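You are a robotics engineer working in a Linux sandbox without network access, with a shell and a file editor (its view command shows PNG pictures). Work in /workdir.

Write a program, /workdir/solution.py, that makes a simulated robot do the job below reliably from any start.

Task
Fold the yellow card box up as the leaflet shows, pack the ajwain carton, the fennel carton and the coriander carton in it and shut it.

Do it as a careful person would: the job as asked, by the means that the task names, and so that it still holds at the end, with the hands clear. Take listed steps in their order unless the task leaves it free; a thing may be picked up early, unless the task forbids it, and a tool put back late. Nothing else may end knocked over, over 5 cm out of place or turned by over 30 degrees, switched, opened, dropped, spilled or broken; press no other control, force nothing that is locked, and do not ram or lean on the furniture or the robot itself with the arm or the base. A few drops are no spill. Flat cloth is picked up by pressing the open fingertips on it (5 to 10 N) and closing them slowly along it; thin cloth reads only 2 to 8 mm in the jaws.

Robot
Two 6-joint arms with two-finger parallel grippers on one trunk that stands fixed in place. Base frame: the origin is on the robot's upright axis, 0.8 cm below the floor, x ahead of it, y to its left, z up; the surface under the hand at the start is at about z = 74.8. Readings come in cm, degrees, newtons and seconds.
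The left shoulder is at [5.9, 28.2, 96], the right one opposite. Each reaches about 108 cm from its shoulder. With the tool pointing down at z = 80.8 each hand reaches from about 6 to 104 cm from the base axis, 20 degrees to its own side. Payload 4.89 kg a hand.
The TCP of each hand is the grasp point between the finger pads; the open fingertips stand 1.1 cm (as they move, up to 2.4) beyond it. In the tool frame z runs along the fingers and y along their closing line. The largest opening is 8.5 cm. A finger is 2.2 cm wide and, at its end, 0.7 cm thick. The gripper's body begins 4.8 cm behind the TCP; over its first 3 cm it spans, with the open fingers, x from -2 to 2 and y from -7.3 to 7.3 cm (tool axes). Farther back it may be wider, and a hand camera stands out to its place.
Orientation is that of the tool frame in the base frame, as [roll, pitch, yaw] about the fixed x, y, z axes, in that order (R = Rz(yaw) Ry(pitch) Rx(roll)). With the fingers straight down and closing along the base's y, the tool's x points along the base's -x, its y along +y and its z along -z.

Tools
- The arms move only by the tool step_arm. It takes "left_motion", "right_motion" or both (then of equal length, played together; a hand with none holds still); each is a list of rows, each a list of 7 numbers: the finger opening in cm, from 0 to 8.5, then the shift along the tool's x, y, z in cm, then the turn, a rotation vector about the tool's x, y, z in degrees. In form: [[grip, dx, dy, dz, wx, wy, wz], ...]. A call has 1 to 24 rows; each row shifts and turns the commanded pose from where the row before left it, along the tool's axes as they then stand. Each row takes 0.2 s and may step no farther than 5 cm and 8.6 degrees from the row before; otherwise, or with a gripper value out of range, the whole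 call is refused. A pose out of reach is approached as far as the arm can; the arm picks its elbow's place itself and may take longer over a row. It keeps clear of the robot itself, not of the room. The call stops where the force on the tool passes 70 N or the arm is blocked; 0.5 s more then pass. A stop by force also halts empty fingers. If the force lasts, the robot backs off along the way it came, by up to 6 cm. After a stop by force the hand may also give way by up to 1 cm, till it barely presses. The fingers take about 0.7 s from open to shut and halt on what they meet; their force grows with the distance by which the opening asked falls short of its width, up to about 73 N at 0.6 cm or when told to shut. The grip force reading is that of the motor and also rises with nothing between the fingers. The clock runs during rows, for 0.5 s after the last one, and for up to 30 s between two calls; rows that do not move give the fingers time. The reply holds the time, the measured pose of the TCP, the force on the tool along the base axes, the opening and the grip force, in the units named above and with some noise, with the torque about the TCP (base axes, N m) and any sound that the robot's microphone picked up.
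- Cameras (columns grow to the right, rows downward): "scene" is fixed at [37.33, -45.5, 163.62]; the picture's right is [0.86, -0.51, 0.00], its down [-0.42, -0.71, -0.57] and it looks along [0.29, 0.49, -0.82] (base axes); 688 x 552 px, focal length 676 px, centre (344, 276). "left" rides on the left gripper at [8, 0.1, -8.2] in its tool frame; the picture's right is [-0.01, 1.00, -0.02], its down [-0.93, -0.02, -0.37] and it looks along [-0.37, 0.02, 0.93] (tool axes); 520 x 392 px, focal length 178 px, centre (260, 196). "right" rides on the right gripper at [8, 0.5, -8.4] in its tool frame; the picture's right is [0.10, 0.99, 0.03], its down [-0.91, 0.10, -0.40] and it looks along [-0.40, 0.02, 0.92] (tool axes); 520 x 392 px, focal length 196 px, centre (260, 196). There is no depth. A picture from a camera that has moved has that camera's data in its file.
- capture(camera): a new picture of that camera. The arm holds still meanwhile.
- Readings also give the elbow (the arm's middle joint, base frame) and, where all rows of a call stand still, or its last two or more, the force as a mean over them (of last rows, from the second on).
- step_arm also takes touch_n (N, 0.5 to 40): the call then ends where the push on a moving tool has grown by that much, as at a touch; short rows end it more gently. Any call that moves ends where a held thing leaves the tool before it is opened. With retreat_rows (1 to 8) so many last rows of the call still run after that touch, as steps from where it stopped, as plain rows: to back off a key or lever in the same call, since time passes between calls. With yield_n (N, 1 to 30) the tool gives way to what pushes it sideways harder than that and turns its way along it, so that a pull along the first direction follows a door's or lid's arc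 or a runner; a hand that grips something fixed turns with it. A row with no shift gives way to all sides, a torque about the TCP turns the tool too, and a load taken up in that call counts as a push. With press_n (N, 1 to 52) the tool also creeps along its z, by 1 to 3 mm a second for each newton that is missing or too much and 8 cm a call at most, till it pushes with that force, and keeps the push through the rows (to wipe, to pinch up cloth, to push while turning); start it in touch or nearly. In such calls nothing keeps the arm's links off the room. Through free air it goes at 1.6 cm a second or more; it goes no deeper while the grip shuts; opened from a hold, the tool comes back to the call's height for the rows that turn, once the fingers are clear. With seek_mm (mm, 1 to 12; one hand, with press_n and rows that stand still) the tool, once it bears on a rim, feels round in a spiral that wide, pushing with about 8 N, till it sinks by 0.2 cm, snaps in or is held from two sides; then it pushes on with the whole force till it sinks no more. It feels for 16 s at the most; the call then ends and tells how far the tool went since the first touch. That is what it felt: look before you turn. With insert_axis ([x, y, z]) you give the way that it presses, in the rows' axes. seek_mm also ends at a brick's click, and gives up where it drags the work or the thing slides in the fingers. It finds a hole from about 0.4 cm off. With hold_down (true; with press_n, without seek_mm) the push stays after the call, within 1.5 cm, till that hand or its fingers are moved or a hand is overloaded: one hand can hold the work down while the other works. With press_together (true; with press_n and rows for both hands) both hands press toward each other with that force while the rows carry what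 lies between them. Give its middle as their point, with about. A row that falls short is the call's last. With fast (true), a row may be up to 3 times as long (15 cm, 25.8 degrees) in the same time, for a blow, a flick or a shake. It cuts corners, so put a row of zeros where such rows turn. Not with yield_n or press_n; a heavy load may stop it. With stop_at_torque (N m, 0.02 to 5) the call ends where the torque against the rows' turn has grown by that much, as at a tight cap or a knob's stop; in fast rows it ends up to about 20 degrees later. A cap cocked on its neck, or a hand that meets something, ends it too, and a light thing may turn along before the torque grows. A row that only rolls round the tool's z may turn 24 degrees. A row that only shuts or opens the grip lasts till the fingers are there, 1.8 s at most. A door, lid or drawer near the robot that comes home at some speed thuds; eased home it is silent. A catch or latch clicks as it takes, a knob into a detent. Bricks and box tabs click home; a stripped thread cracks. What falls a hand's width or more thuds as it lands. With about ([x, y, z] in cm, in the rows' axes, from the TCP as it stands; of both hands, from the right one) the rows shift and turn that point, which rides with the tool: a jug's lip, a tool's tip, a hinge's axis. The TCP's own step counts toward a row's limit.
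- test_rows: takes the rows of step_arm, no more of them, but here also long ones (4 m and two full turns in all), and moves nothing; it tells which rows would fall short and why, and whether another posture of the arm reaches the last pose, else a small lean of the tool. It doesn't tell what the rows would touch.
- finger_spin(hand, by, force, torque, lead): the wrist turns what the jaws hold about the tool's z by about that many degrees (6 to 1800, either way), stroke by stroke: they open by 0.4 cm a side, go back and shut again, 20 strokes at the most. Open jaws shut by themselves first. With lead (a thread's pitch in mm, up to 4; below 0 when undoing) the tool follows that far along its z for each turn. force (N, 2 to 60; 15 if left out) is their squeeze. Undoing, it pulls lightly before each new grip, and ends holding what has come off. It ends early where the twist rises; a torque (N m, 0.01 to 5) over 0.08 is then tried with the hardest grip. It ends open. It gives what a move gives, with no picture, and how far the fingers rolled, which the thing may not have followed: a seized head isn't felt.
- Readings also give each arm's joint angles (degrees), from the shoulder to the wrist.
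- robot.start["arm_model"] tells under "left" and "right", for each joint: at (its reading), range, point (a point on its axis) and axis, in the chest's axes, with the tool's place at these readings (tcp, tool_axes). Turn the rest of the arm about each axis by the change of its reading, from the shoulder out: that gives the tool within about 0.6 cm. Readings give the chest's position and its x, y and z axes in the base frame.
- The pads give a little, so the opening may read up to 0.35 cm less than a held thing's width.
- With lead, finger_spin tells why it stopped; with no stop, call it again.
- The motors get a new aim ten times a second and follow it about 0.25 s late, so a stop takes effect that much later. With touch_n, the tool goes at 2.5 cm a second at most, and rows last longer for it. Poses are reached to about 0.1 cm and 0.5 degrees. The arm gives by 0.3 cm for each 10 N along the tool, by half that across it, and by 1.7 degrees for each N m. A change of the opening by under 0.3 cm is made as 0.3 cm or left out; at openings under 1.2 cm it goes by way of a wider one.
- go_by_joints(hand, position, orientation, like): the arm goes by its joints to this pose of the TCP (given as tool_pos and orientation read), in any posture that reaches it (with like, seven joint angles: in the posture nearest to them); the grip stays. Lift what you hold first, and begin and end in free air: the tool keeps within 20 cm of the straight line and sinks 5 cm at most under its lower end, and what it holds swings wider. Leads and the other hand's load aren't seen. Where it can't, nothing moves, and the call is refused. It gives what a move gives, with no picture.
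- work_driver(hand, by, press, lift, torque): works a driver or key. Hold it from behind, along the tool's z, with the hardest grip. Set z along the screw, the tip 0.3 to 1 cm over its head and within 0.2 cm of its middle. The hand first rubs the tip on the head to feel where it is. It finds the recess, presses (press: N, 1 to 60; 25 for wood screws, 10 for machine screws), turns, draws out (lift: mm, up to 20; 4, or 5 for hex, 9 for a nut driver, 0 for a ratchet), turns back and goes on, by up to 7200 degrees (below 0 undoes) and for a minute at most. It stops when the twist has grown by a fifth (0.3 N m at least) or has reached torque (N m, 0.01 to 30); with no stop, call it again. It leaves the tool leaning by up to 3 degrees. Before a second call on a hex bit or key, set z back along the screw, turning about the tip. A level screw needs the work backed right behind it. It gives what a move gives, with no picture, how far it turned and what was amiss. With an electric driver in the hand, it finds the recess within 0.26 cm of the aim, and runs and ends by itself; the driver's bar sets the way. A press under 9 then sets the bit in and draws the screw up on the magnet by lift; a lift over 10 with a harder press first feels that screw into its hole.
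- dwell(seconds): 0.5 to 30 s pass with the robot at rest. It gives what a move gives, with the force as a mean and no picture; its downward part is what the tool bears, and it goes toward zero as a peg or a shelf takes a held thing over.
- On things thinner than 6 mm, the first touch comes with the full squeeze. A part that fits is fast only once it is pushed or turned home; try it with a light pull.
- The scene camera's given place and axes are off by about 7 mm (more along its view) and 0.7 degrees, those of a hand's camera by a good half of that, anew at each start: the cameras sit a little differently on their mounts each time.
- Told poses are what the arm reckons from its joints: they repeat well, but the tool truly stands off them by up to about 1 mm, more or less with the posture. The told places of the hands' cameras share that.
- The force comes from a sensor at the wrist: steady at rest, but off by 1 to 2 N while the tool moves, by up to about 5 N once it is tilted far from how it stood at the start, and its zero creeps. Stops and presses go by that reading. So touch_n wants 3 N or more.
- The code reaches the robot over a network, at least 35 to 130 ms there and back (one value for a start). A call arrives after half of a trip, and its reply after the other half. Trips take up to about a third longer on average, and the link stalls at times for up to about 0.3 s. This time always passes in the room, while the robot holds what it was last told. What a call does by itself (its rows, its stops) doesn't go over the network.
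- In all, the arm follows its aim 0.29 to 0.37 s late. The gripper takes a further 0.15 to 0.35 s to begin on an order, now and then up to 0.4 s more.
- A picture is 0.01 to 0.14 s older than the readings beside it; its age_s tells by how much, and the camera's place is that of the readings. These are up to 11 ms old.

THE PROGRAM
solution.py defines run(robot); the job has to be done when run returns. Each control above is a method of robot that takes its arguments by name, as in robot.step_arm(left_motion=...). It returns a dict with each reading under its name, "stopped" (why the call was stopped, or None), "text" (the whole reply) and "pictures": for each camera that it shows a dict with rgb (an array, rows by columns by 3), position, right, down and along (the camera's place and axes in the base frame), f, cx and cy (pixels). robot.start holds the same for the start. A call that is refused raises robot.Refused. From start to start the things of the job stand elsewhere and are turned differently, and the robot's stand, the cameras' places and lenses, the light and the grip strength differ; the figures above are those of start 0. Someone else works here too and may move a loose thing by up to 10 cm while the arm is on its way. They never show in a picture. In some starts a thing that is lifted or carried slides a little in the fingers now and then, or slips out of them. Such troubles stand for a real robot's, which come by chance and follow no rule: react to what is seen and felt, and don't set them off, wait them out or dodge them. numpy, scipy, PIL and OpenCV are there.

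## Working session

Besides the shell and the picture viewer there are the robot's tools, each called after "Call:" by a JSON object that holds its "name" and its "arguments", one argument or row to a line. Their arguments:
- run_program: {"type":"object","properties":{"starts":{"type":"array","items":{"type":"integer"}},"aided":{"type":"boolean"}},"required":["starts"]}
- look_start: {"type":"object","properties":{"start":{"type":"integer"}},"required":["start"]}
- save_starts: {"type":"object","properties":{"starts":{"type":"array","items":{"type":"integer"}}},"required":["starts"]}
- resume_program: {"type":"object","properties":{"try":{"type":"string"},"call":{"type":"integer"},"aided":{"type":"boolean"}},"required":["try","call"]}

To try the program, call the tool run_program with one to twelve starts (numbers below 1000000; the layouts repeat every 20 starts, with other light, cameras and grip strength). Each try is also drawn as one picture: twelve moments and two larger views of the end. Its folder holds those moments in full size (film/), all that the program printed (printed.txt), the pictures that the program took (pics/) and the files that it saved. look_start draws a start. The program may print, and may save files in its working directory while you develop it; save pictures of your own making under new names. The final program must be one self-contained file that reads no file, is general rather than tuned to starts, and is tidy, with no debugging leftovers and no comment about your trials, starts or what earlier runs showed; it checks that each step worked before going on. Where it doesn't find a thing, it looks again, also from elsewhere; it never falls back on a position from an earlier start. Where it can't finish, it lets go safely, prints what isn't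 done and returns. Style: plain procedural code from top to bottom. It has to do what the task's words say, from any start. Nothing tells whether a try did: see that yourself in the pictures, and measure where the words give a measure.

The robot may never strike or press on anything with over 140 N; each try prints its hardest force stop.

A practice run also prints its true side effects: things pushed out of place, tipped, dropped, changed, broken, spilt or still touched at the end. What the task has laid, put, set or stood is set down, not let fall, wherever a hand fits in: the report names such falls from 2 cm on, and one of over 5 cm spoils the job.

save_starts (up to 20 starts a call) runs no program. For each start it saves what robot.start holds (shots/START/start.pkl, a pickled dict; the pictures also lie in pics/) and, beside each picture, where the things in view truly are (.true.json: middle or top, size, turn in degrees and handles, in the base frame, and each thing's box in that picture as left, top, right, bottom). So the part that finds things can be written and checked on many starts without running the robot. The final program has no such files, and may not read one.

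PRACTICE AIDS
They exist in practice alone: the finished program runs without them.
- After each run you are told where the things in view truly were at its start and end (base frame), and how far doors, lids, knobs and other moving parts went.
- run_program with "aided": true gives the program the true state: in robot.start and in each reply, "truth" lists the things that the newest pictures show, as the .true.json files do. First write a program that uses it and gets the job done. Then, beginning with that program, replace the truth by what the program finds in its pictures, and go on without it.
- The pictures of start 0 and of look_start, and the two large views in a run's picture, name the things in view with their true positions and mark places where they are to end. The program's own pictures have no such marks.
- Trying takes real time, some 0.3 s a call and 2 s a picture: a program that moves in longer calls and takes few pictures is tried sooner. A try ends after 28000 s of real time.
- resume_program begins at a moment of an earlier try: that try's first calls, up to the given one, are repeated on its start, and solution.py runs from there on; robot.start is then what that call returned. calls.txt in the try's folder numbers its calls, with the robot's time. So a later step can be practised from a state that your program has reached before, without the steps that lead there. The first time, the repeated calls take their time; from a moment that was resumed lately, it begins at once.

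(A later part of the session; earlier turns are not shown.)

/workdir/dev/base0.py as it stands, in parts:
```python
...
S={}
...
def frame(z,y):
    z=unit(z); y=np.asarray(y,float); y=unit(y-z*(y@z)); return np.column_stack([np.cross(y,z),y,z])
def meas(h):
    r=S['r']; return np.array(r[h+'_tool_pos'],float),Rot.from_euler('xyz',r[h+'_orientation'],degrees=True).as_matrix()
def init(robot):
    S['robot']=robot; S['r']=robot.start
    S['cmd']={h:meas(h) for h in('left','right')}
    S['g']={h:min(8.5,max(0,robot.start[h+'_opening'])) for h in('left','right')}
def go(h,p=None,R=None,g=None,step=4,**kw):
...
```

Call:
{"name": "run_program", "arguments": {
  "starts": [0],
  "aided": true
}}

```text
start 0: the program crashed; ended at 50 s after 37 calls; force stops 0; side effects: none; picture: runs/002_start0/film.png
truly, at the start (base frame, cm): yellow card box middle [68.0, 10.9, 74.9], turned -12.0 degrees; ajwain carton middle [63.7, -15.2, 75.9], turned 126.0 degrees; yellow card box inside top [68.0, 11.0, 75.1], turned -12.0 degrees; fennel carton middle [72.9, -29.4, 75.9], turned 29.0 degrees; coriander carton middle [61.8, -26.1, 75.9], turned -106.0 degrees; yellow card box lid middle [72.5, 32.0, 74.9], turned to 0.0 degrees (shut 90.0, open 0.0); yellow card box back wall middle [70.3, 21.7, 74.9], turned to -0.0 degrees (shut 90.0, open 0.0); yellow card box left lid wing middle [62.2, 34.5, 74.9], turned to 0.0 degrees (shut 90.0, open 0.0); yellow card box left back ear middle [59.0, 24.1, 74.9], turned to 0.0 degrees (shut 90.0, open 0.0); yellow card box lid flap middle [74.6, 41.9, 74.9], turned to 0.0 degrees (shut 90.0, open 0.0); yellow card box right lid wing middle [82.9, 30.1, 74.9], turned to 0.0 degrees (shut 90.0, open 0.0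); yellow card box right back ear middle [81.6, 19.2, 74.9], turned to 0.0 degrees (shut 90.0, open 0.0); yellow card box left side middle [56.7, 13.3, 74.9], turned to 0.0 degrees (shut 90.0, open 0.0); yellow card box right side middle [79.3, 8.5, 74.9], turned to 0.0 degrees (shut 90.0, open 0.0); yellow card box front wall middle [65.7, 0.0, 74.9], turned to -0.0 degrees (shut 90.0, open 0.0); yellow card box left front ear middle [54.3, 2.3, 74.9], turned to -0.0 degrees (shut 90.0, open 0.0)
truly, at the end (base frame, cm): yellow card box middle [68.0, 10.9, 74.9], turned -12.0 degrees; ajwain carton middle [63.7, -15.2, 75.9], turned 126.0 degrees; yellow card box inside top [68.0, 11.0, 75.1], turned -12.0 degrees; fennel carton middle [72.9, -29.4, 75.9], turned 29.0 degrees; coriander carton middle [61.8, -26.1, 75.9], turned -106.0 degrees; yellow card box left side middle [56.7, 13.3, 74.9], turned to 0.0 degrees (shut 90.0, open 0.0); yellow card box front wall middle [65.7, 0.0, 74.9], turned to 0.0 degrees (shut 90.0, open 0.0); yellow card box left front ear middle [54.3, 2.3, 74.9], turned to 0.0 degrees (shut 90.0, open 0.0); yellow card box wall top middle [65.1, -2.6, 74.9], turned to -0.0 degrees (shut 90.0, open 0.0); yellow card box back wall middle [70.3, 21.7, 74.9], turned to -0.0 degrees (shut 90.0, open 0.0); yellow card box left back ear middle [59.0, 24.1, 74.9], turned to 0.0 degrees (shut 90.0, open 0.0); yellow card box inner wall middle [64.5, -5.3, 74.9], turned to -0.0 degrees (shut 90.0, open 0.0); yellow card box right side middle [79.3, 8.5, 74.9], turned to 0.0 degrees (shut 90.0, open 0.0); yellow card box right front ear middle [76.9, -2.5, 74.9], turned to 0.0 degrees (shut 90.0, open 0.0); yellow card box right back ear middle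 [81.6, 19.2, 74.9], turned to 0.0 degrees (shut 90.0, open 0.0); yellow card box lid middle [72.5, 32.0, 74.9], turned to -0.0 degrees (shut 90.0, open 0.0)
truly, parts that move: yellow card box lid turns from 90 (shut) to 0 (open) degrees: 0 at the start, 0 to 0 on the way, -0 at the end; yellow card box back wall turns from 90 (shut) to 0 (open) degrees: -0 at the start, -0 to -0 on the way, -0 at the end; yellow card box left lid wing turns from 90 (shut) to 0 (open) degrees: 0 at the start, 0 to 0 on the way, 0 at the end; yellow card box left back ear turns from 90 (shut) to 0 (open) degrees: 0 at the start, 0 to 0 on the way, 0 at the end; yellow card box lid flap turns from 90 (shut) to 0 (open) degrees: 0 at the start, 0 to 0 on the way, 0 at the end; yellow card box right lid wing turns from 90 (shut) to 0 (open) degrees: 0 at the start, 0 to 0 on the way, 0 at the end; yellow card box right back ear turns from 90 (shut) to 0 (open) degrees: 0 at the start, 0 to 0 on the way, 0 at the end; yellow card box left side turns from 90 (shut) to 0 (open) degrees: 0 at the start, 0 to 0 on the way, 0 at the end
1, 77.43] [-2.0, 0.5, 9.6]
[67.97 11.01 77.05] [67.97, 11.01, 77.43] [-1.8, 0.6, 9.7]
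[68. 11. 79.] [67.97, 11.03, 78.98] [0.3, -0.3, -0.5]
STOP stopped in row 10 (left hand): the force on the tool changed by as much as was asked; the commanded pose now lies on the row's line, as far along as the tool got
2 [67.98, 11.01, 77.47] [0.5, 0.2, 1.1] 2.0
[68. 11. 79.] [67.99, 10.99, 79.02] [-0.1, -0.9, -0.4]
STOP stopped in row 11 (left hand): the force on the tool changed by as much as was asked; the commanded pose now lies on the row's line, as far along as the tool got
4 [68.0, 10.98, 77.29] [0.0, -0.1, 1.1] 4.0
[68. 11. 79.] [67.97, 10.99, 79.01] [0.1, -0.3, -0.6]
STOP stopped in row 13 (left hand): the force on the tool changed by as much as was asked; the commanded pose now lies on the row's line, as far along as the tool got
6 [67.97, 11.02, 76.96] [0.6, 0.0, 0.4] 6.01
[68. 11. 79.] [67.98, 10.98, 79.01] [0.5, -0.5, -0.5]
STOP stopped in row 16 (left hand): the force on the tool changed by as much as was asked; the commanded pose now lies on the row's line, as far along as the tool got
8.5 [68.03, 10.97, 76.15] [0.1, -0.3, 1.0] 8.48
[68. 11. 79.] [67.94, 11.01, 79.0] [0.6, 0.1, -0.1]
time: 47.7
left_tool_pos: [61.99, 10.05, 100.01]
left_orientation: [180.0, 0.0, -179.8]
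left_ft_force: [0.1, -0.5, -0.5]
left_ft_torque: [0.08, 0.01, 0.01]
left_opening: 8.48
left_finger_force: 0.1
left_joint angles: [17.7, 21.4, 0.0, 85.4, 106.8, 90.0, 17.9]
left_elbow: [20.6, 36.61, 135.6]
right_tool_pos: [61.99, -14.98, 106.05]
right_orientation: [-178.5, -87.3, 88.4]
right_ft_force: [5.5, 5.2, 0.1]
right_ft_torque: [0.05, 0.07, 0.88]
right_opening: 8.52
right_finger_force: 0.2
right_joint angles: [-10.9, 23.7, 0.0, 93.7, 41.7, 11.1, 14.1]
right_elbow: [22.89, -44.59, 134.89]
right joints allow a turn about the tool's z of: [160.0, -190.0]
chest position: [0.01, 0.01, 96.01]
chest axes: [[1.0, 0.0, 0.0], [0.0, 1.0, 0.0], [0.0, 0.0, 1.0]]
Traceback (most recent call last):
  File "solution.py", line 58, in run
    go('left',R=R,g=g); go('left'); r=robot.capture(camera='right'); print(r['left_tool_pos'],r['left_orientation'],r['left_opening'])
                                                                           ~^^^^^^^^^^^^^^^^^
KeyError: 'left_tool_pos'
```

```bash
cd /workdir; ls runs runs/002_start0 runs/002_start0/pics runs/002_start0/film; cut -c1-600 runs/002_start0/printed.txt | sed -n 2,100p; head -20 runs/002_start0/calls.txt
```

```text
runs:
002_start0

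runs/002_start0:
calls.txt
film
film.png
pics
printed.txt
solution.py

runs/002_start0/film:
00_0s.png
01_4s.png
02_9s.png
03_15s.png
04_20s.png
05_25s.png
06_25s.png
07_31s.png
08_37s.png
09_42s.png
10_48s.png
11_50s.png

runs/002_start0/pics:
000_left.json
000_left.png
000_right.json
000_right.png
000_scene.json
000_scene.png
002_left.json
002_left.png
004_left.json
004_left.png
005_scene.json
005_scene.png
045_right.json
045_right.png
['Refused', 'start']
time: 2.2
left_tool_pos: [81.95, 10.01, 96.95]
left_orientation: [179.9, 24.3, -179.9]
left_ft_force: [1.1, 0.5, -0.3]
left_ft_torque: [-0.08, 0.09, -0.05]
left_opening: 8.52
left_finger_force: 0.0
left_joint angles: [15.4, 38.5, 0.0, 72.8, 134.8, 96.4, 14.2]
left_elbow: [31.3, 34.3, 129.3]
right_tool_pos: [68.16, -40.98, 106.89]
right_orientation: [-180.0, 0.0, 180.0]
right_ft_force: [0.2, 0.5, -0.3]
right_ft_torque: [-0.07, 0.0, 0.01]
right_opening: 8.52
right_finger_force: 0.1
right_joint angles: [-11.5, 16.3, 0.0, 82.0, 98.3, 90.0, -11.5]
right_elbow: [17.79, -43.72, 136.81]
left joints allow a turn about the tool's z of: [190.0, -160.0]
chest position: [0.01, 0.01, 96.01]
chest axes: [[1.0, -0.0001, 0.0], [0.0001, 1.0, 0.0], [0.0, 0.0, 1.0]] ['stopped', 'text', 'time', 'left_tool_pos', 'left_orientation', 'left_ft_force', 'left_ft_torque', 'left_opening', 'left_finger_force', 'left_joint angles', 'left_elbow', 'right_tool_pos', 'right_orientation', 'right_ft_force', 'right_ft_torque', 'right_opening', 'right_finger_force', 'right_joint angles', 'right_elbow', "left joints allow a turn about the tool's z of", 'chest position', 'chest axes', 'truth', 'pictures'] []
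taken ['stopped', 'text', 'taken', 'truth', 'pictures']
STOP stopped in row 10 (left hand): the force on the tool changed by as much as was asked; the commanded pose now lies on the row's line, as far along as the tool got
time: 9.4
left_tool_pos: [67.97, 11.01, 77.45]
left_orientation: [180.0, -0.1, -179.8]
left_ft_force: [0.3, -0.6, 1.3]
left_ft_torque: [0.09, 0.03, 0.01]
left_opening: 0.0
left_finger_force: 63.0
left_joint angles: [15.4, 42.2, 0.0, 89.0, 131.1, 90.0, 15.6]
left_elbow: [33.28, 33.71, 127.5]
right_tool_pos: [68.16, -40.94, 106.89]
right_orientation: [-180.0, 0.0, 180.0]
right_ft_force: [0.1, 0.6, -0.2]
right_ft_torque: [-0.1, 0.01, 0.01]
right_opening: 8.52
right_finger_force: 0.1
right_joint angles: [-11.5, 16.3, 0.0, 82.0, 98.3, 90.0, -11.5]
right_elbow: [17.79, -43.72, 136.81]
left joints allow a turn about the tool's z of: [190.0, -160.0]
chest position: [0.01, 0.01, 96.01]
chest axes: [[1.0, 0.0, 0.0], [0.0, 1.0, 0.0], [0.0, 0.0, 1.0]]
stopped in row 10 (left hand): the force on the tool changed by as much as was asked; the commanded pose now lies on the row's line, as far along as the tool got
time: 11.0
left_tool_pos: [67.97, 11.01, 77.45]
left_orientation: [180.0, -0.1, -179.8]
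left_ft_force: [0.1, -0.7, 0.7]
left_mean force: [0.32, -0.52, 0.79]
left_ft_torque: [0.1, 0.02, 0.01]
left_opening: 0.0
left_finger_force: 62.7
left_joint angles: [15.4, 42.2, 0.0, 89.0, 131.1, 90.0, 15.6]
left_elbow: [33.3, 33.81, 127.52]
right_tool_pos: [68.16, -40.94, 106.89]
right_orientation: [-180.0, 0.0, 180.0]
right_ft_force: [0.2, 0.6, -0.2]
right_mean force: [0.19, 0.75, -0.22]
right_ft_torque: [-0.11, 0.02, 0.0]
right_opening: 8.52
right_finger_force: 0.0
right_joint angles: [-11.5, 16.3, 0.0, 82.0, 98.3, 90.0, -11.5]
right_elbow: [17.79, -43.72, 136.81]
chest position: [0.01, 0.01, 96.01]
chest axes: [[1.0, 0.0, 0.0], [0.0, 1.0, 0.0], [0.0, 0.0, 1.0]]
[67.97 11.01 77.35] [67.97, 11.01, 77.44] [-0.2, -0.3, 2.9]
[67.97 11.01 77.25] [67.97, 11.01, 77.44] [-0.5, -0.1, 5.3]
[67.97 11.01 77.15] [67.97, 11.01, 77.43] [-1.2, 0.1, 7.5]
[67.97 11.01 77.05] [67.97, 11.01, 77.43] [-2.0, 0.3, 9.7]
[67.97 11.01 77.05] [67.97, 11.01, 77.43] [-2.0, 0.5, 9.6]
[67.97 11.01 77.05] [67.97, 11.01, 77.43] [-1.8, 0.6, 9.7]
[68. 11. 79.] [67.97, 11.03, 78.98] [0.3, -0.3, -0.5]
STOP stopped in row 10 (left hand): the force on the tool changed by as much as was asked; the commanded pose now lies on the row's line, as far along as the tool got
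2 [67.98, 11.01, 77.47] [0.5, 0.2, 1.1] 2.0
[68. 11. 79.] [67.99, 10.99, 79.02] [-0.1, -0.9, -0.4]
STOP stopped in row 11 (left hand): the force on the tool changed by as much as was asked; the commanded pose now lies on the row's line, as far along as the tool got
4 [68.0, 10.98, 77.29] [0.0, -0.1, 1.1] 4.0
[68. 11. 79.] [67.97, 10.99, 79.01] [0.1, -0.3, -0.6]
STOP stopped in row 13 (left hand): the force on the tool changed by as much as was asked; the commanded pose now lies on the row's line, as far along as the tool got
6 [67.97, 11.02, 76.96] [0.6, 0.0, 0.4] 6.01
[68. 11. 79.] [67.98, 10.98, 79.01] [0.5, -0.5, -0.5]
STOP stopped in row 16 (left hand): the force on the tool changed by as much as was asked; the commanded pose now lies on the row's line, as far along as the tool got
8.5 [68.03, 10.97, 76.15] [0.1, -0.3, 1.0] 8.48
[68. 11. 79.] [67.94, 11.01, 79.0] [0.6, 0.1, -0.1]
time: 47.7
left_tool_pos: [61.99, 10.05, 100.01]
left_orientation: [180.0, 0.0, -179.8]
left_ft_force: [0.1, -0.5, -0.5]
left_ft_torque: [0.08, 0.01, 0.01]
left_opening: 8.48
left_finger_force: 0.1
left_joint angles: [17.7, 21.4, 0.0, 85.4, 106.8, 90.0, 17.9]
left_elbow: [20.6, 36.61, 135.6]
right_tool_pos: [61.99, -14.98, 106.05]
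right_orientation: [-178.5, -87.3, 88.4]
right_ft_force: [5.5, 5.2, 0.1]
right_ft_torque: [0.05, 0.07, 0.88]
right_opening: 8.52
right_finger_force: 0.2
1 2.2 s step_arm
2 2.3 s capture
3 3.6 s step_arm
4 3.6 s capture
5 3.7 s capture
6 5.5 s step_arm
7 6.8 s step_arm
8 9.4 s step_arm
9 11.0 s dwell
10 11.9 s step_arm
11 12.8 s step_arm
12 13.7 s step_arm
13 14.6 s step_arm
14 15.6 s step_arm
15 16.5 s step_arm
16 17.4 s step_arm
17 18.7 s step_arm
18 19.6 s step_arm
19 22.1 s step_arm
20 23.0 s step_arm
```

```bash
cd /workdir; python3 -c "
import cv2,numpy as np
p='runs/002_start0/pics/'
a=cv2.imread(p+'002_left.png')[::-1,::-1];b=cv2.imread(p+'004_left.png')[::-1,::-1];c=cv2.imread(p+'045_right.png')
cv2.imwrite('v/a.png',cv2.resize(np.hstack([a,b,c]),None,fx=1.3,fy=1.3,interpolation=cv2.INTER_CUBIC))
print(cv2.imread('runs/002_start0/film.png').shape,cv2.imread('runs/002_start0/film/02_9s.png').shape)
"
```

```text
(1000, 1280, 3) (400, 640, 3)
```

View /workdir/v/a.png

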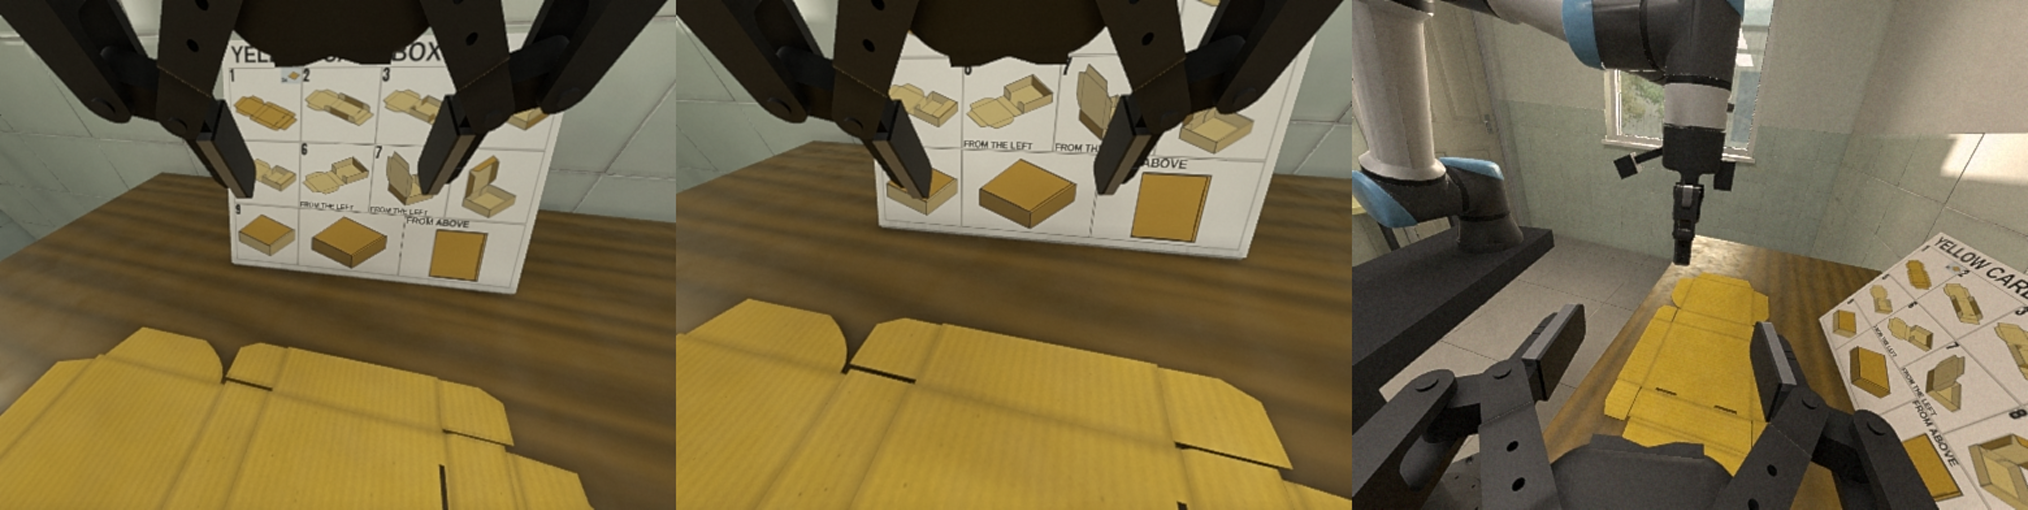

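View /workdir/runs/002_start0/film.png

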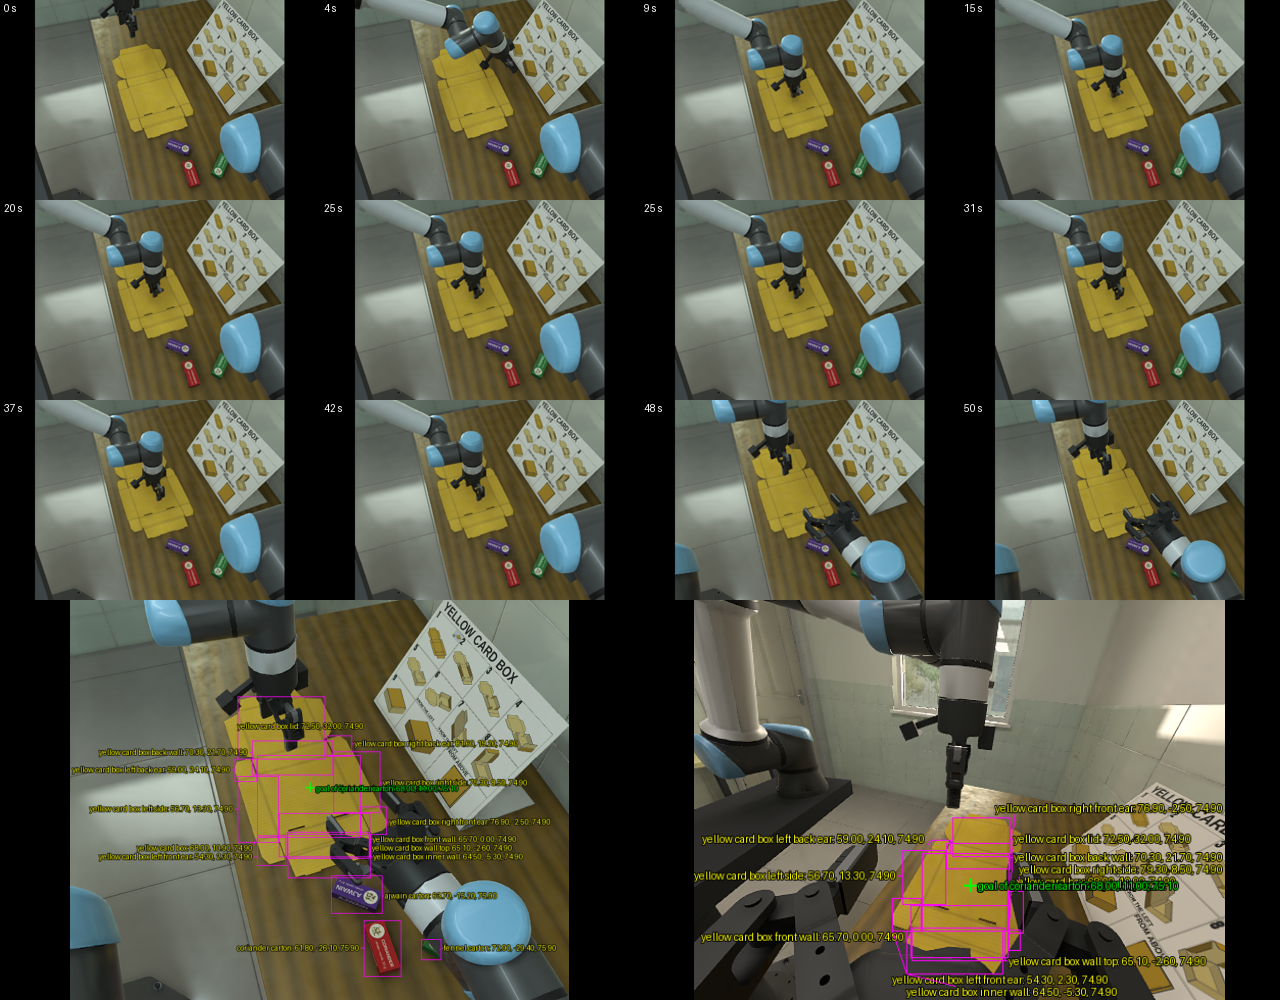

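```bash
cd /workdir; cat >> dev/base0.py <<'E'
def truth(r=None):
    r=r or S['r']; t=r['truth']
    if isinstance(t,dict): t=t['things']
    return {x['name'].replace('yellow card box','').strip() or 'box':x for x in t}
def ang(r=None):
    T=truth(r); b=T.get('box',{})
    return ' '.join(f"{''.join(w[0] for w in k.split())}={v['now']:.0f}" for k,v in T.items() if 'now' in v and abs(v['now'])>0.5)+f" | {b.get('centre')} {b.get('yaw')} {b.get('tilt')}"
def setbox():
    T=truth(S['robot'].capture(camera='scene')); b=T['box']
    v=np.array(T['right side']['pivot'])-T['left side']['pivot']
    a=np.arctan2(v[1],v[0])
    S['B']=np.array([*b['centre'][:2],b['foot_top_z'][0]]); S['RB']=Rot.from_euler('z',a).as_matrix()
def W(p): return S['B']+S['RB']@np.array(p,float)
def ext(g): return np.interp(g,[0,2,4,6,8.5],[2.37,2.39,2.21,1.88,1.07])
def tip(h,p,R=None,g=None,off=(0,0,0),**kw):
    R=S['cmd'][h][1] if R is None else S['RB']@R
    gg=S['g'][h] if g is None else g
    return go(h,W(p)-R@(np.array(off)+[0,0,ext(gg)]),R,g,**kw)
def path(h,pts,R=None,off=(0,0,0),**kw):
    p0,R=S['cmd'][h]
    rows=[]
    for p in pts:
        q=W(p)-R@(np.array(off)+[0,0,ext(S['g'][h])])
        rows.append([float(x) for x in [S['g'][h],*(R.T@(q-p0)),0,0,0]]); p0=q
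    for k in range(0,len(rows),24):
        S['r']=S['robot'].step_arm(**{h+'_motion':rows[k:k+24]},**kw)
        if S['r']['stopped']:
            S['cmd'][h]=meas(h); print('STOP',S['r']['stopped']); return S['r']
    S['cmd'][h]=(p0,R); return S['r']
def rep(tag,h='right',off=(0,0,0)):
    p,R=meas(h); r=S['r']
    print(f"{r['time']:.1f}",tag,(S['RB'].T@(p+R@(np.array(off)+[0,0,ext(S['g'][h])])-S['B'])).round(2),(S['RB'].T@r[h+'_ft_force']).round(1),ang())
E
cat > dev/e2.py <<'E'
def run(robot):
    init(robot); setbox()
    for p in ([92,14,93],[92,0,93]):
        go('left',[80,p[1],98],frame([0.45,0,-1],[0,1,0]),8.5)
        go('left',p); robot.capture(camera='left')
    go('left',[75,10,98])
    RL=frame([0,-0.6,-1],[1,0,0])
    tip('left',[2,5,5],RL,0); tip('left',[2,5,1.5]); tip('left',[2,5,-1],step=.2,touch_n=4); rep('hold','left')
    go('left',S['cmd']['left'][0]-[0,0,0.4]); rep('hold','left')
    RR=frame([0.3,0,-1],[1,0,0]) @ np.diag([-1,-1,1])
    print(RR)
    off=(0,-0.7,0)
    RR=frame([0,0,-1],[-1,0,0])
    tip('right',[-16,-4,12],RR,0); tip('right',[-15,-4,1],off=off); tip('right',[-15,-4,-1],off=off,step=.1,touch_n=3); rep('table',off=off)
    S['B'][2]=meas('right')[0][2]-2.37
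    robot.capture(camera='scene')
    tip('right',[-15,-4,0.07],off=off); rep('up',off=off)
    tip('right',[-13,-4,0.07],off=off,step=.1,touch_n=3); rep('edge',off=off)
    x=(S['RB'].T@(meas('right')[0]-S['B']))[0]+0.7
    r=-9.15-x-0.08
    print('r',r)
    for a in range(0,50,5):
        path('right',[[-9.15-r*np.cos(np.radians(a)),-4,0.1+r*np.sin(np.radians(a))]],off=off); rep(a,off=off)
    robot.capture(camera='scene');robot.capture(camera='left')
    tip('right',[-15.5,-4,4],off=off); rep('off',off=off)
    S['r']=robot.dwell(seconds=3); rep('dw',off=off)
    print(ang(robot.capture(camera='scene')))
E
cat dev/base0.py dev/e2.py > solution.py
```

```text
(no output)
```

Call:
{"name": "run_program", "arguments": {
  "starts": [0],
  "aided": true
}}

```text
start 0: the program ran to its end; ended at 44 s after 33 calls; force stops 0; side effects: seed box is still touched; picture: runs/003_start0/film.png
truly, at the start (base frame, cm): yellow card box middle [68.0, 10.9, 74.9], turned -12.0 degrees; ajwain carton middle [63.7, -15.2, 75.9], turned 126.0 degrees; yellow card box inside top [68.0, 11.0, 75.1], turned -12.0 degrees; fennel carton middle [72.9, -29.4, 75.9], turned 29.0 degrees; coriander carton middle [61.8, -26.1, 75.9], turned -106.0 degrees; yellow card box lid middle [72.5, 32.0, 74.9], turned to 0.0 degrees (shut 90.0, open 0.0); yellow card box back wall middle [70.3, 21.7, 74.9], turned to -0.0 degrees (shut 90.0, open 0.0); yellow card box left lid wing middle [62.2, 34.5, 74.9], turned to 0.0 degrees (shut 90.0, open 0.0); yellow card box left back ear middle [59.0, 24.1, 74.9], turned to 0.0 degrees (shut 90.0, open 0.0); yellow card box lid flap middle [74.6, 41.9, 74.9], turned to 0.0 degrees (shut 90.0, open 0.0); yellow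 card box right lid wing middle [82.9, 30.1, 74.9], turned to 0.0 degrees (shut 90.0, open 0.0); yellow card box right back ear middle [81.6, 19.2, 74.9], turned to 0.0 degrees (shut 90.0, open 0.0); yellow card box left side middle [56.7, 13.3, 74.9], turned to 0.0 degrees (shut 90.0, open 0.0); yellow card box right side middle [79.3, 8.5, 74.9], turned to 0.0 degrees (shut 90.0, open 0.0); yellow card box front wall middle [65.7, 0.0, 74.9], turned to -0.0 degrees (shut 90.0, open 0.0); yellow card box left front ear middle [54.3, 2.3, 74.9], turned to -0.0 degrees (shut 90.0, open 0.0)
truly, at the end (base frame, cm): yellow card box middle [68.7, 10.8, 74.9], turned -11.0 degrees; ajwain carton middle [63.7, -15.2, 75.9], turned 126.0 degrees; yellow card box inside top [68.7, 11.0, 75.1], turned -11.0 degrees; fennel carton middle [72.9, -29.4, 75.9], turned 29.0 degrees; coriander carton middle [61.8, -26.1, 75.9], turned -106.0 degrees; yellow card box back wall middle [70.7, 21.7, 74.9], turned to -0.0 degrees (shut 90.0, open 0.0); yellow card box left side middle [57.3, 13.0, 74.9], turned to -0.0 degrees (shut 90.0, open 0.0); yellow card box left front ear middle [55.2, 2.0, 74.9], turned to 0.0 degrees (shut 90.0, open 0.0); yellow card box right back ear middle [82.1, 19.5, 74.9], turned to 0.0 degrees (shut 90.0, open 0.0); yellow card box right side middle [80.0, 8.7, 74.9], turned to 0.0 degrees (shut 90.0, open 0.0); yellow card box left back ear middle [59.4, 23.8, 74.9], turned to 0.0 degrees (shut 90.0, open 0.0); yellow card box lid middle [72.7, 32.1, 74.9], turned to 0.0 degrees (shut 90.0, open 0.0); yellow card box front wall middle [66.6, 0.0, 74.9], turned to 0.0 degrees (shut 90.0, open 0.0); yellow card box right lid wing middle [83.1, 30.4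, 74.9], turned to 0.0 degrees (shut 90.0, open 0.0); yellow card box left lid wing middle [62.4, 34.4, 74.9], turned to 0.0 degrees (shut 90.0, open 0.0); yellow card box wall top middle [66.1, -2.7, 74.9], turned to -0.0 degrees (shut 90.0, open 0.0)
truly, parts that move: yellow card box lid turns from 90 (shut) to 0 (open) degrees: 0 at the start, 0 to 0 on the way, 0 at the end; yellow card box back wall turns from 90 (shut) to 0 (open) degrees: -0 at the start, -0 to -0 on the way, -0 at the end; yellow card box left lid wing turns from 90 (shut) to 0 (open) degrees: 0 at the start, 0 to 0 on the way, 0 at the end; yellow card box left back ear turns from 90 (shut) to 0 (open) degrees: 0 at the start, 0 to 0 on the way, 0 at the end; yellow card box lid flap turns from 90 (shut) to 0 (open) degrees: 0 at the start, 0 to 0 on the way, 0 at the end; yellow card box right lid wing turns from 90 (shut) to 0 (open) degrees: 0 at the start, 0 to 0 on the way, 0 at the end; yellow card box right back ear turns from 90 (shut) to 0 (open) degrees: 0 at the start, 0 to 0 on the way, 0 at the end; yellow card box left side turns from 90 (shut) to 0 (open) degrees: 0 at the start, 0 to 0 on the way, -0 at the end
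STOP stopped in row 6 (left hand): the force on the tool changed by as much as was asked; the commanded pose now lies on the row's line, as far along as the tool got
14.6 hold [1.92 5.04 0.83] [2.1 1.1 0.8]  | [68.0, 10.9, 74.9] -12.0 0
15.6 hold [1.92 5.04 0.81] [-0.7  0.4  8.6]  | [68.0, 10.9, 74.9] -12.0 0
[[ 0.         -0.95782629  0.28734789]
 [-1.          0.          0.        ]
 [ 0.         -0.28734789 -0.95782629]]
STOP stopped in row 14 (right hand): the force on the tool changed by as much as was asked; the commanded pose now lies on the row's line, as far along as the tool got
24.1 table [-15.06  -4.02   0.02] [0.2 0.6 0.6]  | [68.0, 10.9, 74.9] -12.0 0
25.1 up [-15.05  -4.02   0.  ] [0.1 0.4 0. ]  | [68.0, 10.9, 74.9] -12.0 0
STOP stopped in row 21 (right hand): the force on the tool changed by as much as was asked; the commanded pose now lies on the row's line, as far along as the tool got
29.9 edge [-13.04  -3.95   0.17] [-0.8 -0.1  2.7]  | [68.7, 10.8, 74.9] -11.0 0
r 3.81710516979847
30.8 0 [-13.04  -3.94   0.16] [-1.3 -0.1  3.7]  | [68.7, 10.8, 74.9] -11.0 0
31.7 5 [-13.05  -4.07   0.26] [ 0.1  1.4 -0.2]  | [68.7, 10.8, 74.9] -11.0 0
32.5 10 [-12.96  -4.08   0.62] [-0.1  0.9 -0.6]  | [68.7, 10.8, 74.9] -11.0 0
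33.5 15 [-12.91  -4.     0.92] [ 0.3  0.3 -1.4]  | [68.7, 10.8, 74.9] -11.0 0
34.4 20 [-12.82  -4.04   1.25] [ 0.1  0.7 -1.1]  | [68.7, 10.8, 74.9] -11.0 0
35.3 25 [-12.71  -4.05   1.58] [-0.2  0.9 -1.5]  | [68.7, 10.8, 74.9] -11.0 0
36.2 30 [-12.52  -4.03   1.88] [-0.4  0.3 -0.9]  | [68.7, 10.8, 74.9] -11.0 0
37.1 35 [-12.36  -3.97   2.12] [-0.3  0.5 -0.8]  | [68.7, 10.8, 74.9] -11.0 0
38.0 40 [-12.17  -4.06   2.43] [ 0.3  0.3 -0.4]  | [68.7, 10.8, 74.9] -11.0 0
38.9 45 [-11.87  -4.04   2.64] [ 0.3  0.7 -0.6]  | [68.7, 10.8, 74.9] -11.0 0
40.0 off [-15.59  -4.01   3.88] [0.6 0.3 0. ]  | [68.7, 10.8, 74.9] -11.0 0
43.5 dw [-15.57  -4.02   3.86] [ 0.5  0.4 -0.2]  | [68.7, 10.8, 74.9] -11.0 0
 | [68.7, 10.8, 74.9] -11.0 0
```

```bash
cd /workdir; d=$(ls -d runs/* | tail -1); cut -c1-200 $d/printed.txt; ls $d/pics; tail -3 $d/calls.txt
```

```text
STOP stopped in row 6 (left hand): the force on the tool changed by as much as was asked; the commanded pose now lies on the row's line, as far along as the tool got
14.6 hold [1.92 5.04 0.83] [2.1 1.1 0.8]  | [68.0, 10.9, 74.9] -12.0 0
15.6 hold [1.92 5.04 0.81] [-0.7  0.4  8.6]  | [68.0, 10.9, 74.9] -12.0 0
[[ 0.         -0.95782629  0.28734789]
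 [-1.          0.          0.        ]
 [ 0.         -0.28734789 -0.95782629]]
STOP stopped in row 14 (right hand): the force on the tool changed by as much as was asked; the commanded pose now lies on the row's line, as far along as the tool got
24.1 table [-15.06  -4.02   0.02] [0.2 0.6 0.6]  | [68.0, 10.9, 74.9] -12.0 0
25.1 up [-15.05  -4.02   0.  ] [0.1 0.4 0. ]  | [68.0, 10.9, 74.9] -12.0 0
STOP stopped in row 21 (right hand): the force on the tool changed by as much as was asked; the commanded pose now lies on the row's line, as far along as the tool got
29.9 edge [-13.04  -3.95   0.17] [-0.8 -0.1  2.7]  | [68.7, 10.8, 74.9] -11.0 0
r 3.81710516979847
30.8 0 [-13.04  -3.94   0.16] [-1.3 -0.1  3.7]  | [68.7, 10.8, 74.9] -11.0 0
31.7 5 [-13.05  -4.07   0.26] [ 0.1  1.4 -0.2]  | [68.7, 10.8, 74.9] -11.0 0
32.5 10 [-12.96  -4.08   0.62] [-0.1  0.9 -0.6]  | [68.7, 10.8, 74.9] -11.0 0
33.5 15 [-12.91  -4.     0.92] [ 0.3  0.3 -1.4]  | [68.7, 10.8, 74.9] -11.0 0
34.4 20 [-12.82  -4.04   1.25] [ 0.1  0.7 -1.1]  | [68.7, 10.8, 74.9] -11.0 0
35.3 25 [-12.71  -4.05   1.58] [-0.2  0.9 -1.5]  | [68.7, 10.8, 74.9] -11.0 0
36.2 30 [-12.52  -4.03   1.88] [-0.4  0.3 -0.9]  | [68.7, 10.8, 74.9] -11.0 0
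37.1 35 [-12.36  -3.97   2.12] [-0.3  0.5 -0.8]  | [68.7, 10.8, 74.9] -11.0 0
38.0 40 [-12.17  -4.06   2.43] [ 0.3  0.3 -0.4]  | [68.7, 10.8, 74.9] -11.0 0
38.9 45 [-11.87  -4.04   2.64] [ 0.3  0.7 -0.6]  | [68.7, 10.8, 74.9] -11.0 0
40.0 off [-15.59  -4.01   3.88] [0.6 0.3 0. ]  | [68.7, 10.8, 74.9] -11.0 0
43.5 dw [-15.57  -4.02   3.86] [ 0.5  0.4 -0.2]  | [68.7, 10.8, 74.9] -11.0 0
 | [68.7, 10.8, 74.9] -11.0 0
000_left.json
000_left.png
000_right.json
000_right.png
000_scene.json
000_scene.png
001_scene.json
001_scene.png
004_left.json
004_left.png
008_left.json
008_left.png
019_scene.json
019_scene.png
034_scene.json
034_scene.png
035_left.json
035_left.png
038_scene.json
038_scene.png
31 40.0 s step_arm
32 43.5 s dwell
33 43.5 s capture
```

```bash
cd /workdir; python3 -c "
import cv2,numpy as np
p='runs/003_start0/pics/'
a=cv2.imread(p+'004_left.png')[::-1,::-1];b=cv2.imread(p+'008_left.png')[::-1,::-1];c=cv2.imread(p+'035_left.png');d=cv2.imread(p+'019_scene.png')[60:452,60:580]
cv2.imwrite('v/a.png',cv2.resize(np.vstack([np.hstack([a,b]),np.hstack([c,d])]),None,fx=1.6,fy=1.6,interpolation=cv2.INTER_CUBIC))
"
```

```text
(no output)
```

View /workdir/v/a.png

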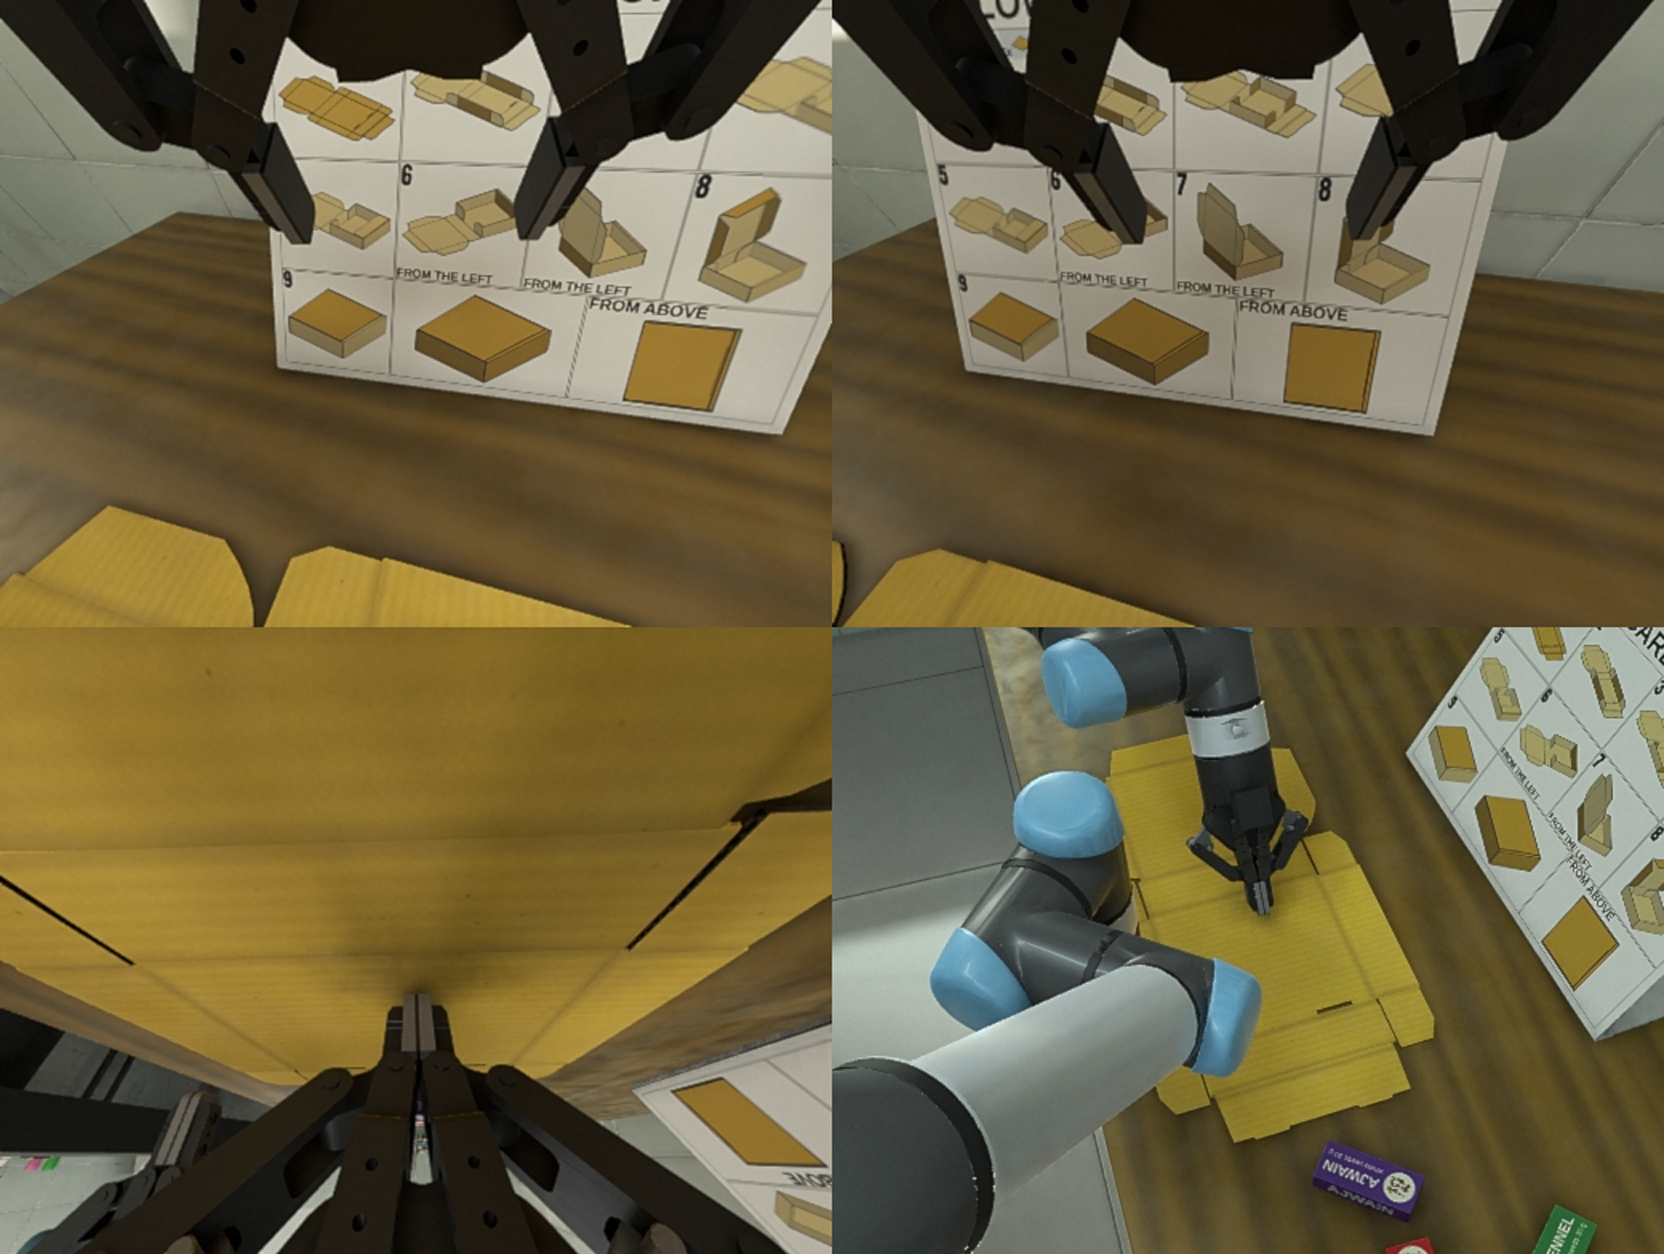

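```bash
cd /workdir; cat >> dev/base0.py <<'E'
import builtins
def print(*a):
    with open('log.txt','a') as f: builtins.print(*a,file=f)
def bx(h,off=(0,0,0)):
    p,R=meas(h); return S['RB'].T@(p+R@(np.array(off)+[0,0,ext(S['g'][h])])-S['B'])
def F(h): return S['RB'].T@np.array(S['r'].get(h+'_mean force',S['r'][h+'_ft_force']))
E
cat > dev/e3.py <<'E'
def run(robot):
    init(robot); setbox()
    RL=frame([0,-0.6,-1],[1,0,0])
    tip('left',[2,1,5],RL,0); tip('left',[2,1,1.5]); tip('left',[2,1,-1],step=.2,touch_n=4); rep('hold','left')
    go('left',S['cmd']['left'][0]-[0,0,0.9]); rep('hold','left')
    for RR,off,g in ((frame([0,0,-1],[-1,0,0]),(0,-0.7,0),0),(frame([0,0,-1],[0,1,0]),(-1.1,0,0),0),(frame([0.5,0,-1],[0,1,0]),(-1.1,0,0),0)):
        print('variant')
        tip('right',[-17,-4,12],RR,g); tip('right',[-15,-4,2],off=off); tip('right',[-15,-4,-1],off=off,step=.2,touch_n=3); rep('table',off=off)
        z=bx('right',off)[2]
        T=truth(); x0=(S['RB'].T@(np.array(T['box']['centre'])-S['B']))[0]
        tip('right',[-15,-4,z+0.5],off=off)
        tip('right',[x0-14.4,-4,z+0.08],off=off); rep('up',off=off)
        for k in range(10):
            tip('right',[x0-14.2+.07*k,-4,z+0.08],off=off); rep(f'edge {x0-14.2+.07*k:.2f} {F("left").round(1)}',off=off)
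        r=4.8-0.35
        for a in range(5,50,8):
            path('right',[[x0-9.15-r*np.cos(np.radians(a)),-4,z+0.1+r*np.sin(np.radians(a))]],off=off); rep(a,off=off)
        tip('right',[-16.5,-4,4],off=off); rep('off',off=off)
        print(ang(robot.capture(camera='scene')))
E
cat dev/base0.py dev/e3.py > solution.py
```

```text
(no output)
```

Call:
{"name": "run_program", "arguments": {
  "starts": [0],
  "aided": true
}}

```text
start 0: the program ran to its end; ended at 82 s after 74 calls; force stops 0; side effects: seed box is still touched; picture: runs/004_start0/film.png
truly, at the start (base frame, cm): yellow card box middle [68.0, 10.9, 74.9], turned -12.0 degrees; ajwain carton middle [63.7, -15.2, 75.9], turned 126.0 degrees; yellow card box inside top [68.0, 11.0, 75.1], turned -12.0 degrees; fennel carton middle [72.9, -29.4, 75.9], turned 29.0 degrees; coriander carton middle [61.8, -26.1, 75.9], turned -106.0 degrees; yellow card box lid middle [72.5, 32.0, 74.9], turned to 0.0 degrees (shut 90.0, open 0.0); yellow card box back wall middle [70.3, 21.7, 74.9], turned to -0.0 degrees (shut 90.0, open 0.0); yellow card box left lid wing middle [62.2, 34.5, 74.9], turned to 0.0 degrees (shut 90.0, open 0.0); yellow card box left back ear middle [59.0, 24.1, 74.9], turned to 0.0 degrees (shut 90.0, open 0.0); yellow card box lid flap middle [74.6, 41.9, 74.9], turned to 0.0 degrees (shut 90.0, open 0.0); yellow card box right lid wing middle [82.9, 30.1, 74.9], turned to 0.0 degrees (shut 90.0, open 0.0); yellow card box right back ear middle [81.6, 19.2, 74.9], turned to 0.0 degrees (shut 90.0, open 0.0); yellow card box left side middle [56.7, 13.3, 74.9], turned to 0.0 degrees (shut 90.0, open 0.0); yellow card box right side middle [79.3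, 8.5, 74.9], turned to 0.0 degrees (shut 90.0, open 0.0); yellow card box front wall middle [65.7, 0.0, 74.9], turned to -0.0 degrees (shut 90.0, open 0.0); yellow card box left front ear middle [54.3, 2.3, 74.9], turned to -0.0 degrees (shut 90.0, open 0.0)
truly, at the end (base frame, cm): yellow card box middle [68.4, 10.8, 74.9], turned -11.0 degrees; ajwain carton middle [63.7, -15.2, 75.9], turned 126.0 degrees; yellow card box inside top [68.5, 11.0, 75.1], turned -11.0 degrees; fennel carton middle [72.9, -29.4, 75.9], turned 29.0 degrees; coriander carton middle [61.8, -26.1, 75.9], turned -106.0 degrees; yellow card box back wall middle [70.6, 21.7, 74.9], turned to -0.0 degrees (shut 90.0, open 0.0); yellow card box left side middle [57.1, 13.2, 74.9], turned to 0.0 degrees (shut 90.0, open 0.0); yellow card box right side middle [79.8, 8.5, 74.9], turned to 0.0 degrees (shut 90.0, open 0.0); yellow card box left front ear middle [54.9, 2.1, 74.9], turned to 0.0 degrees (shut 90.0, open 0.0); yellow card box right back ear middle [81.9, 19.3, 74.9], turned to 0.0 degrees (shut 90.0, open 0.0); yellow card box front wall middle [66.2, 0.0, 74.9], turned to 0.0 degrees (shut 90.0, open 0.0); yellow card box left back ear middle [59.3, 23.9, 74.9], turned to 0.0 degrees (shut 90.0, open 0.0); yellow card box wall top middle [65.7, -2.7, 74.9], turned to -0.0 degrees (shut 90.0, open 0.0); yellow card box right front ear middle [77.5, -2.5, 74.9], turned to 0.0 degrees (shut 90.0, open 0.0); yellow card box inner wall middle [65.1, -5.3, 74.9], turned to -0.0 degrees (shut 90.0, open 0.0); yellow card box lid middle [72.7, 32.0, 74.9], turned to 0.0 degrees (shut 90.0, open 0.0)
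truly, parts that move: yellow card box lid turns from 90 (shut) to 0 (open) degrees: 0 at the start, 0 to 0 on the way, 0 at the end; yellow card box back wall turns from 90 (shut) to 0 (open) degrees: -0 at the start, -0 to -0 on the way, -0 at the end; yellow card box left lid wing turns from 90 (shut) to 0 (open) degrees: 0 at the start, 0 to 0 on the way, 0 at the end; yellow card box left back ear turns from 90 (shut) to 0 (open) degrees: 0 at the start, 0 to 0 on the way, 0 at the end; yellow card box lid flap turns from 90 (shut) to 0 (open) degrees: 0 at the start, 0 to 0 on the way, 0 at the end; yellow card box right lid wing turns from 90 (shut) to 0 (open) degrees: 0 at the start, 0 to 0 on the way, 0 at the end; yellow card box right back ear turns from 90 (shut) to 0 (open) degrees: 0 at the start, 0 to 0 on the way, 0 at the end; yellow card box left side turns from 90 (shut) to 0 (open) degrees: 0 at the start, 0 to 0 on the way, 0 at the end
```

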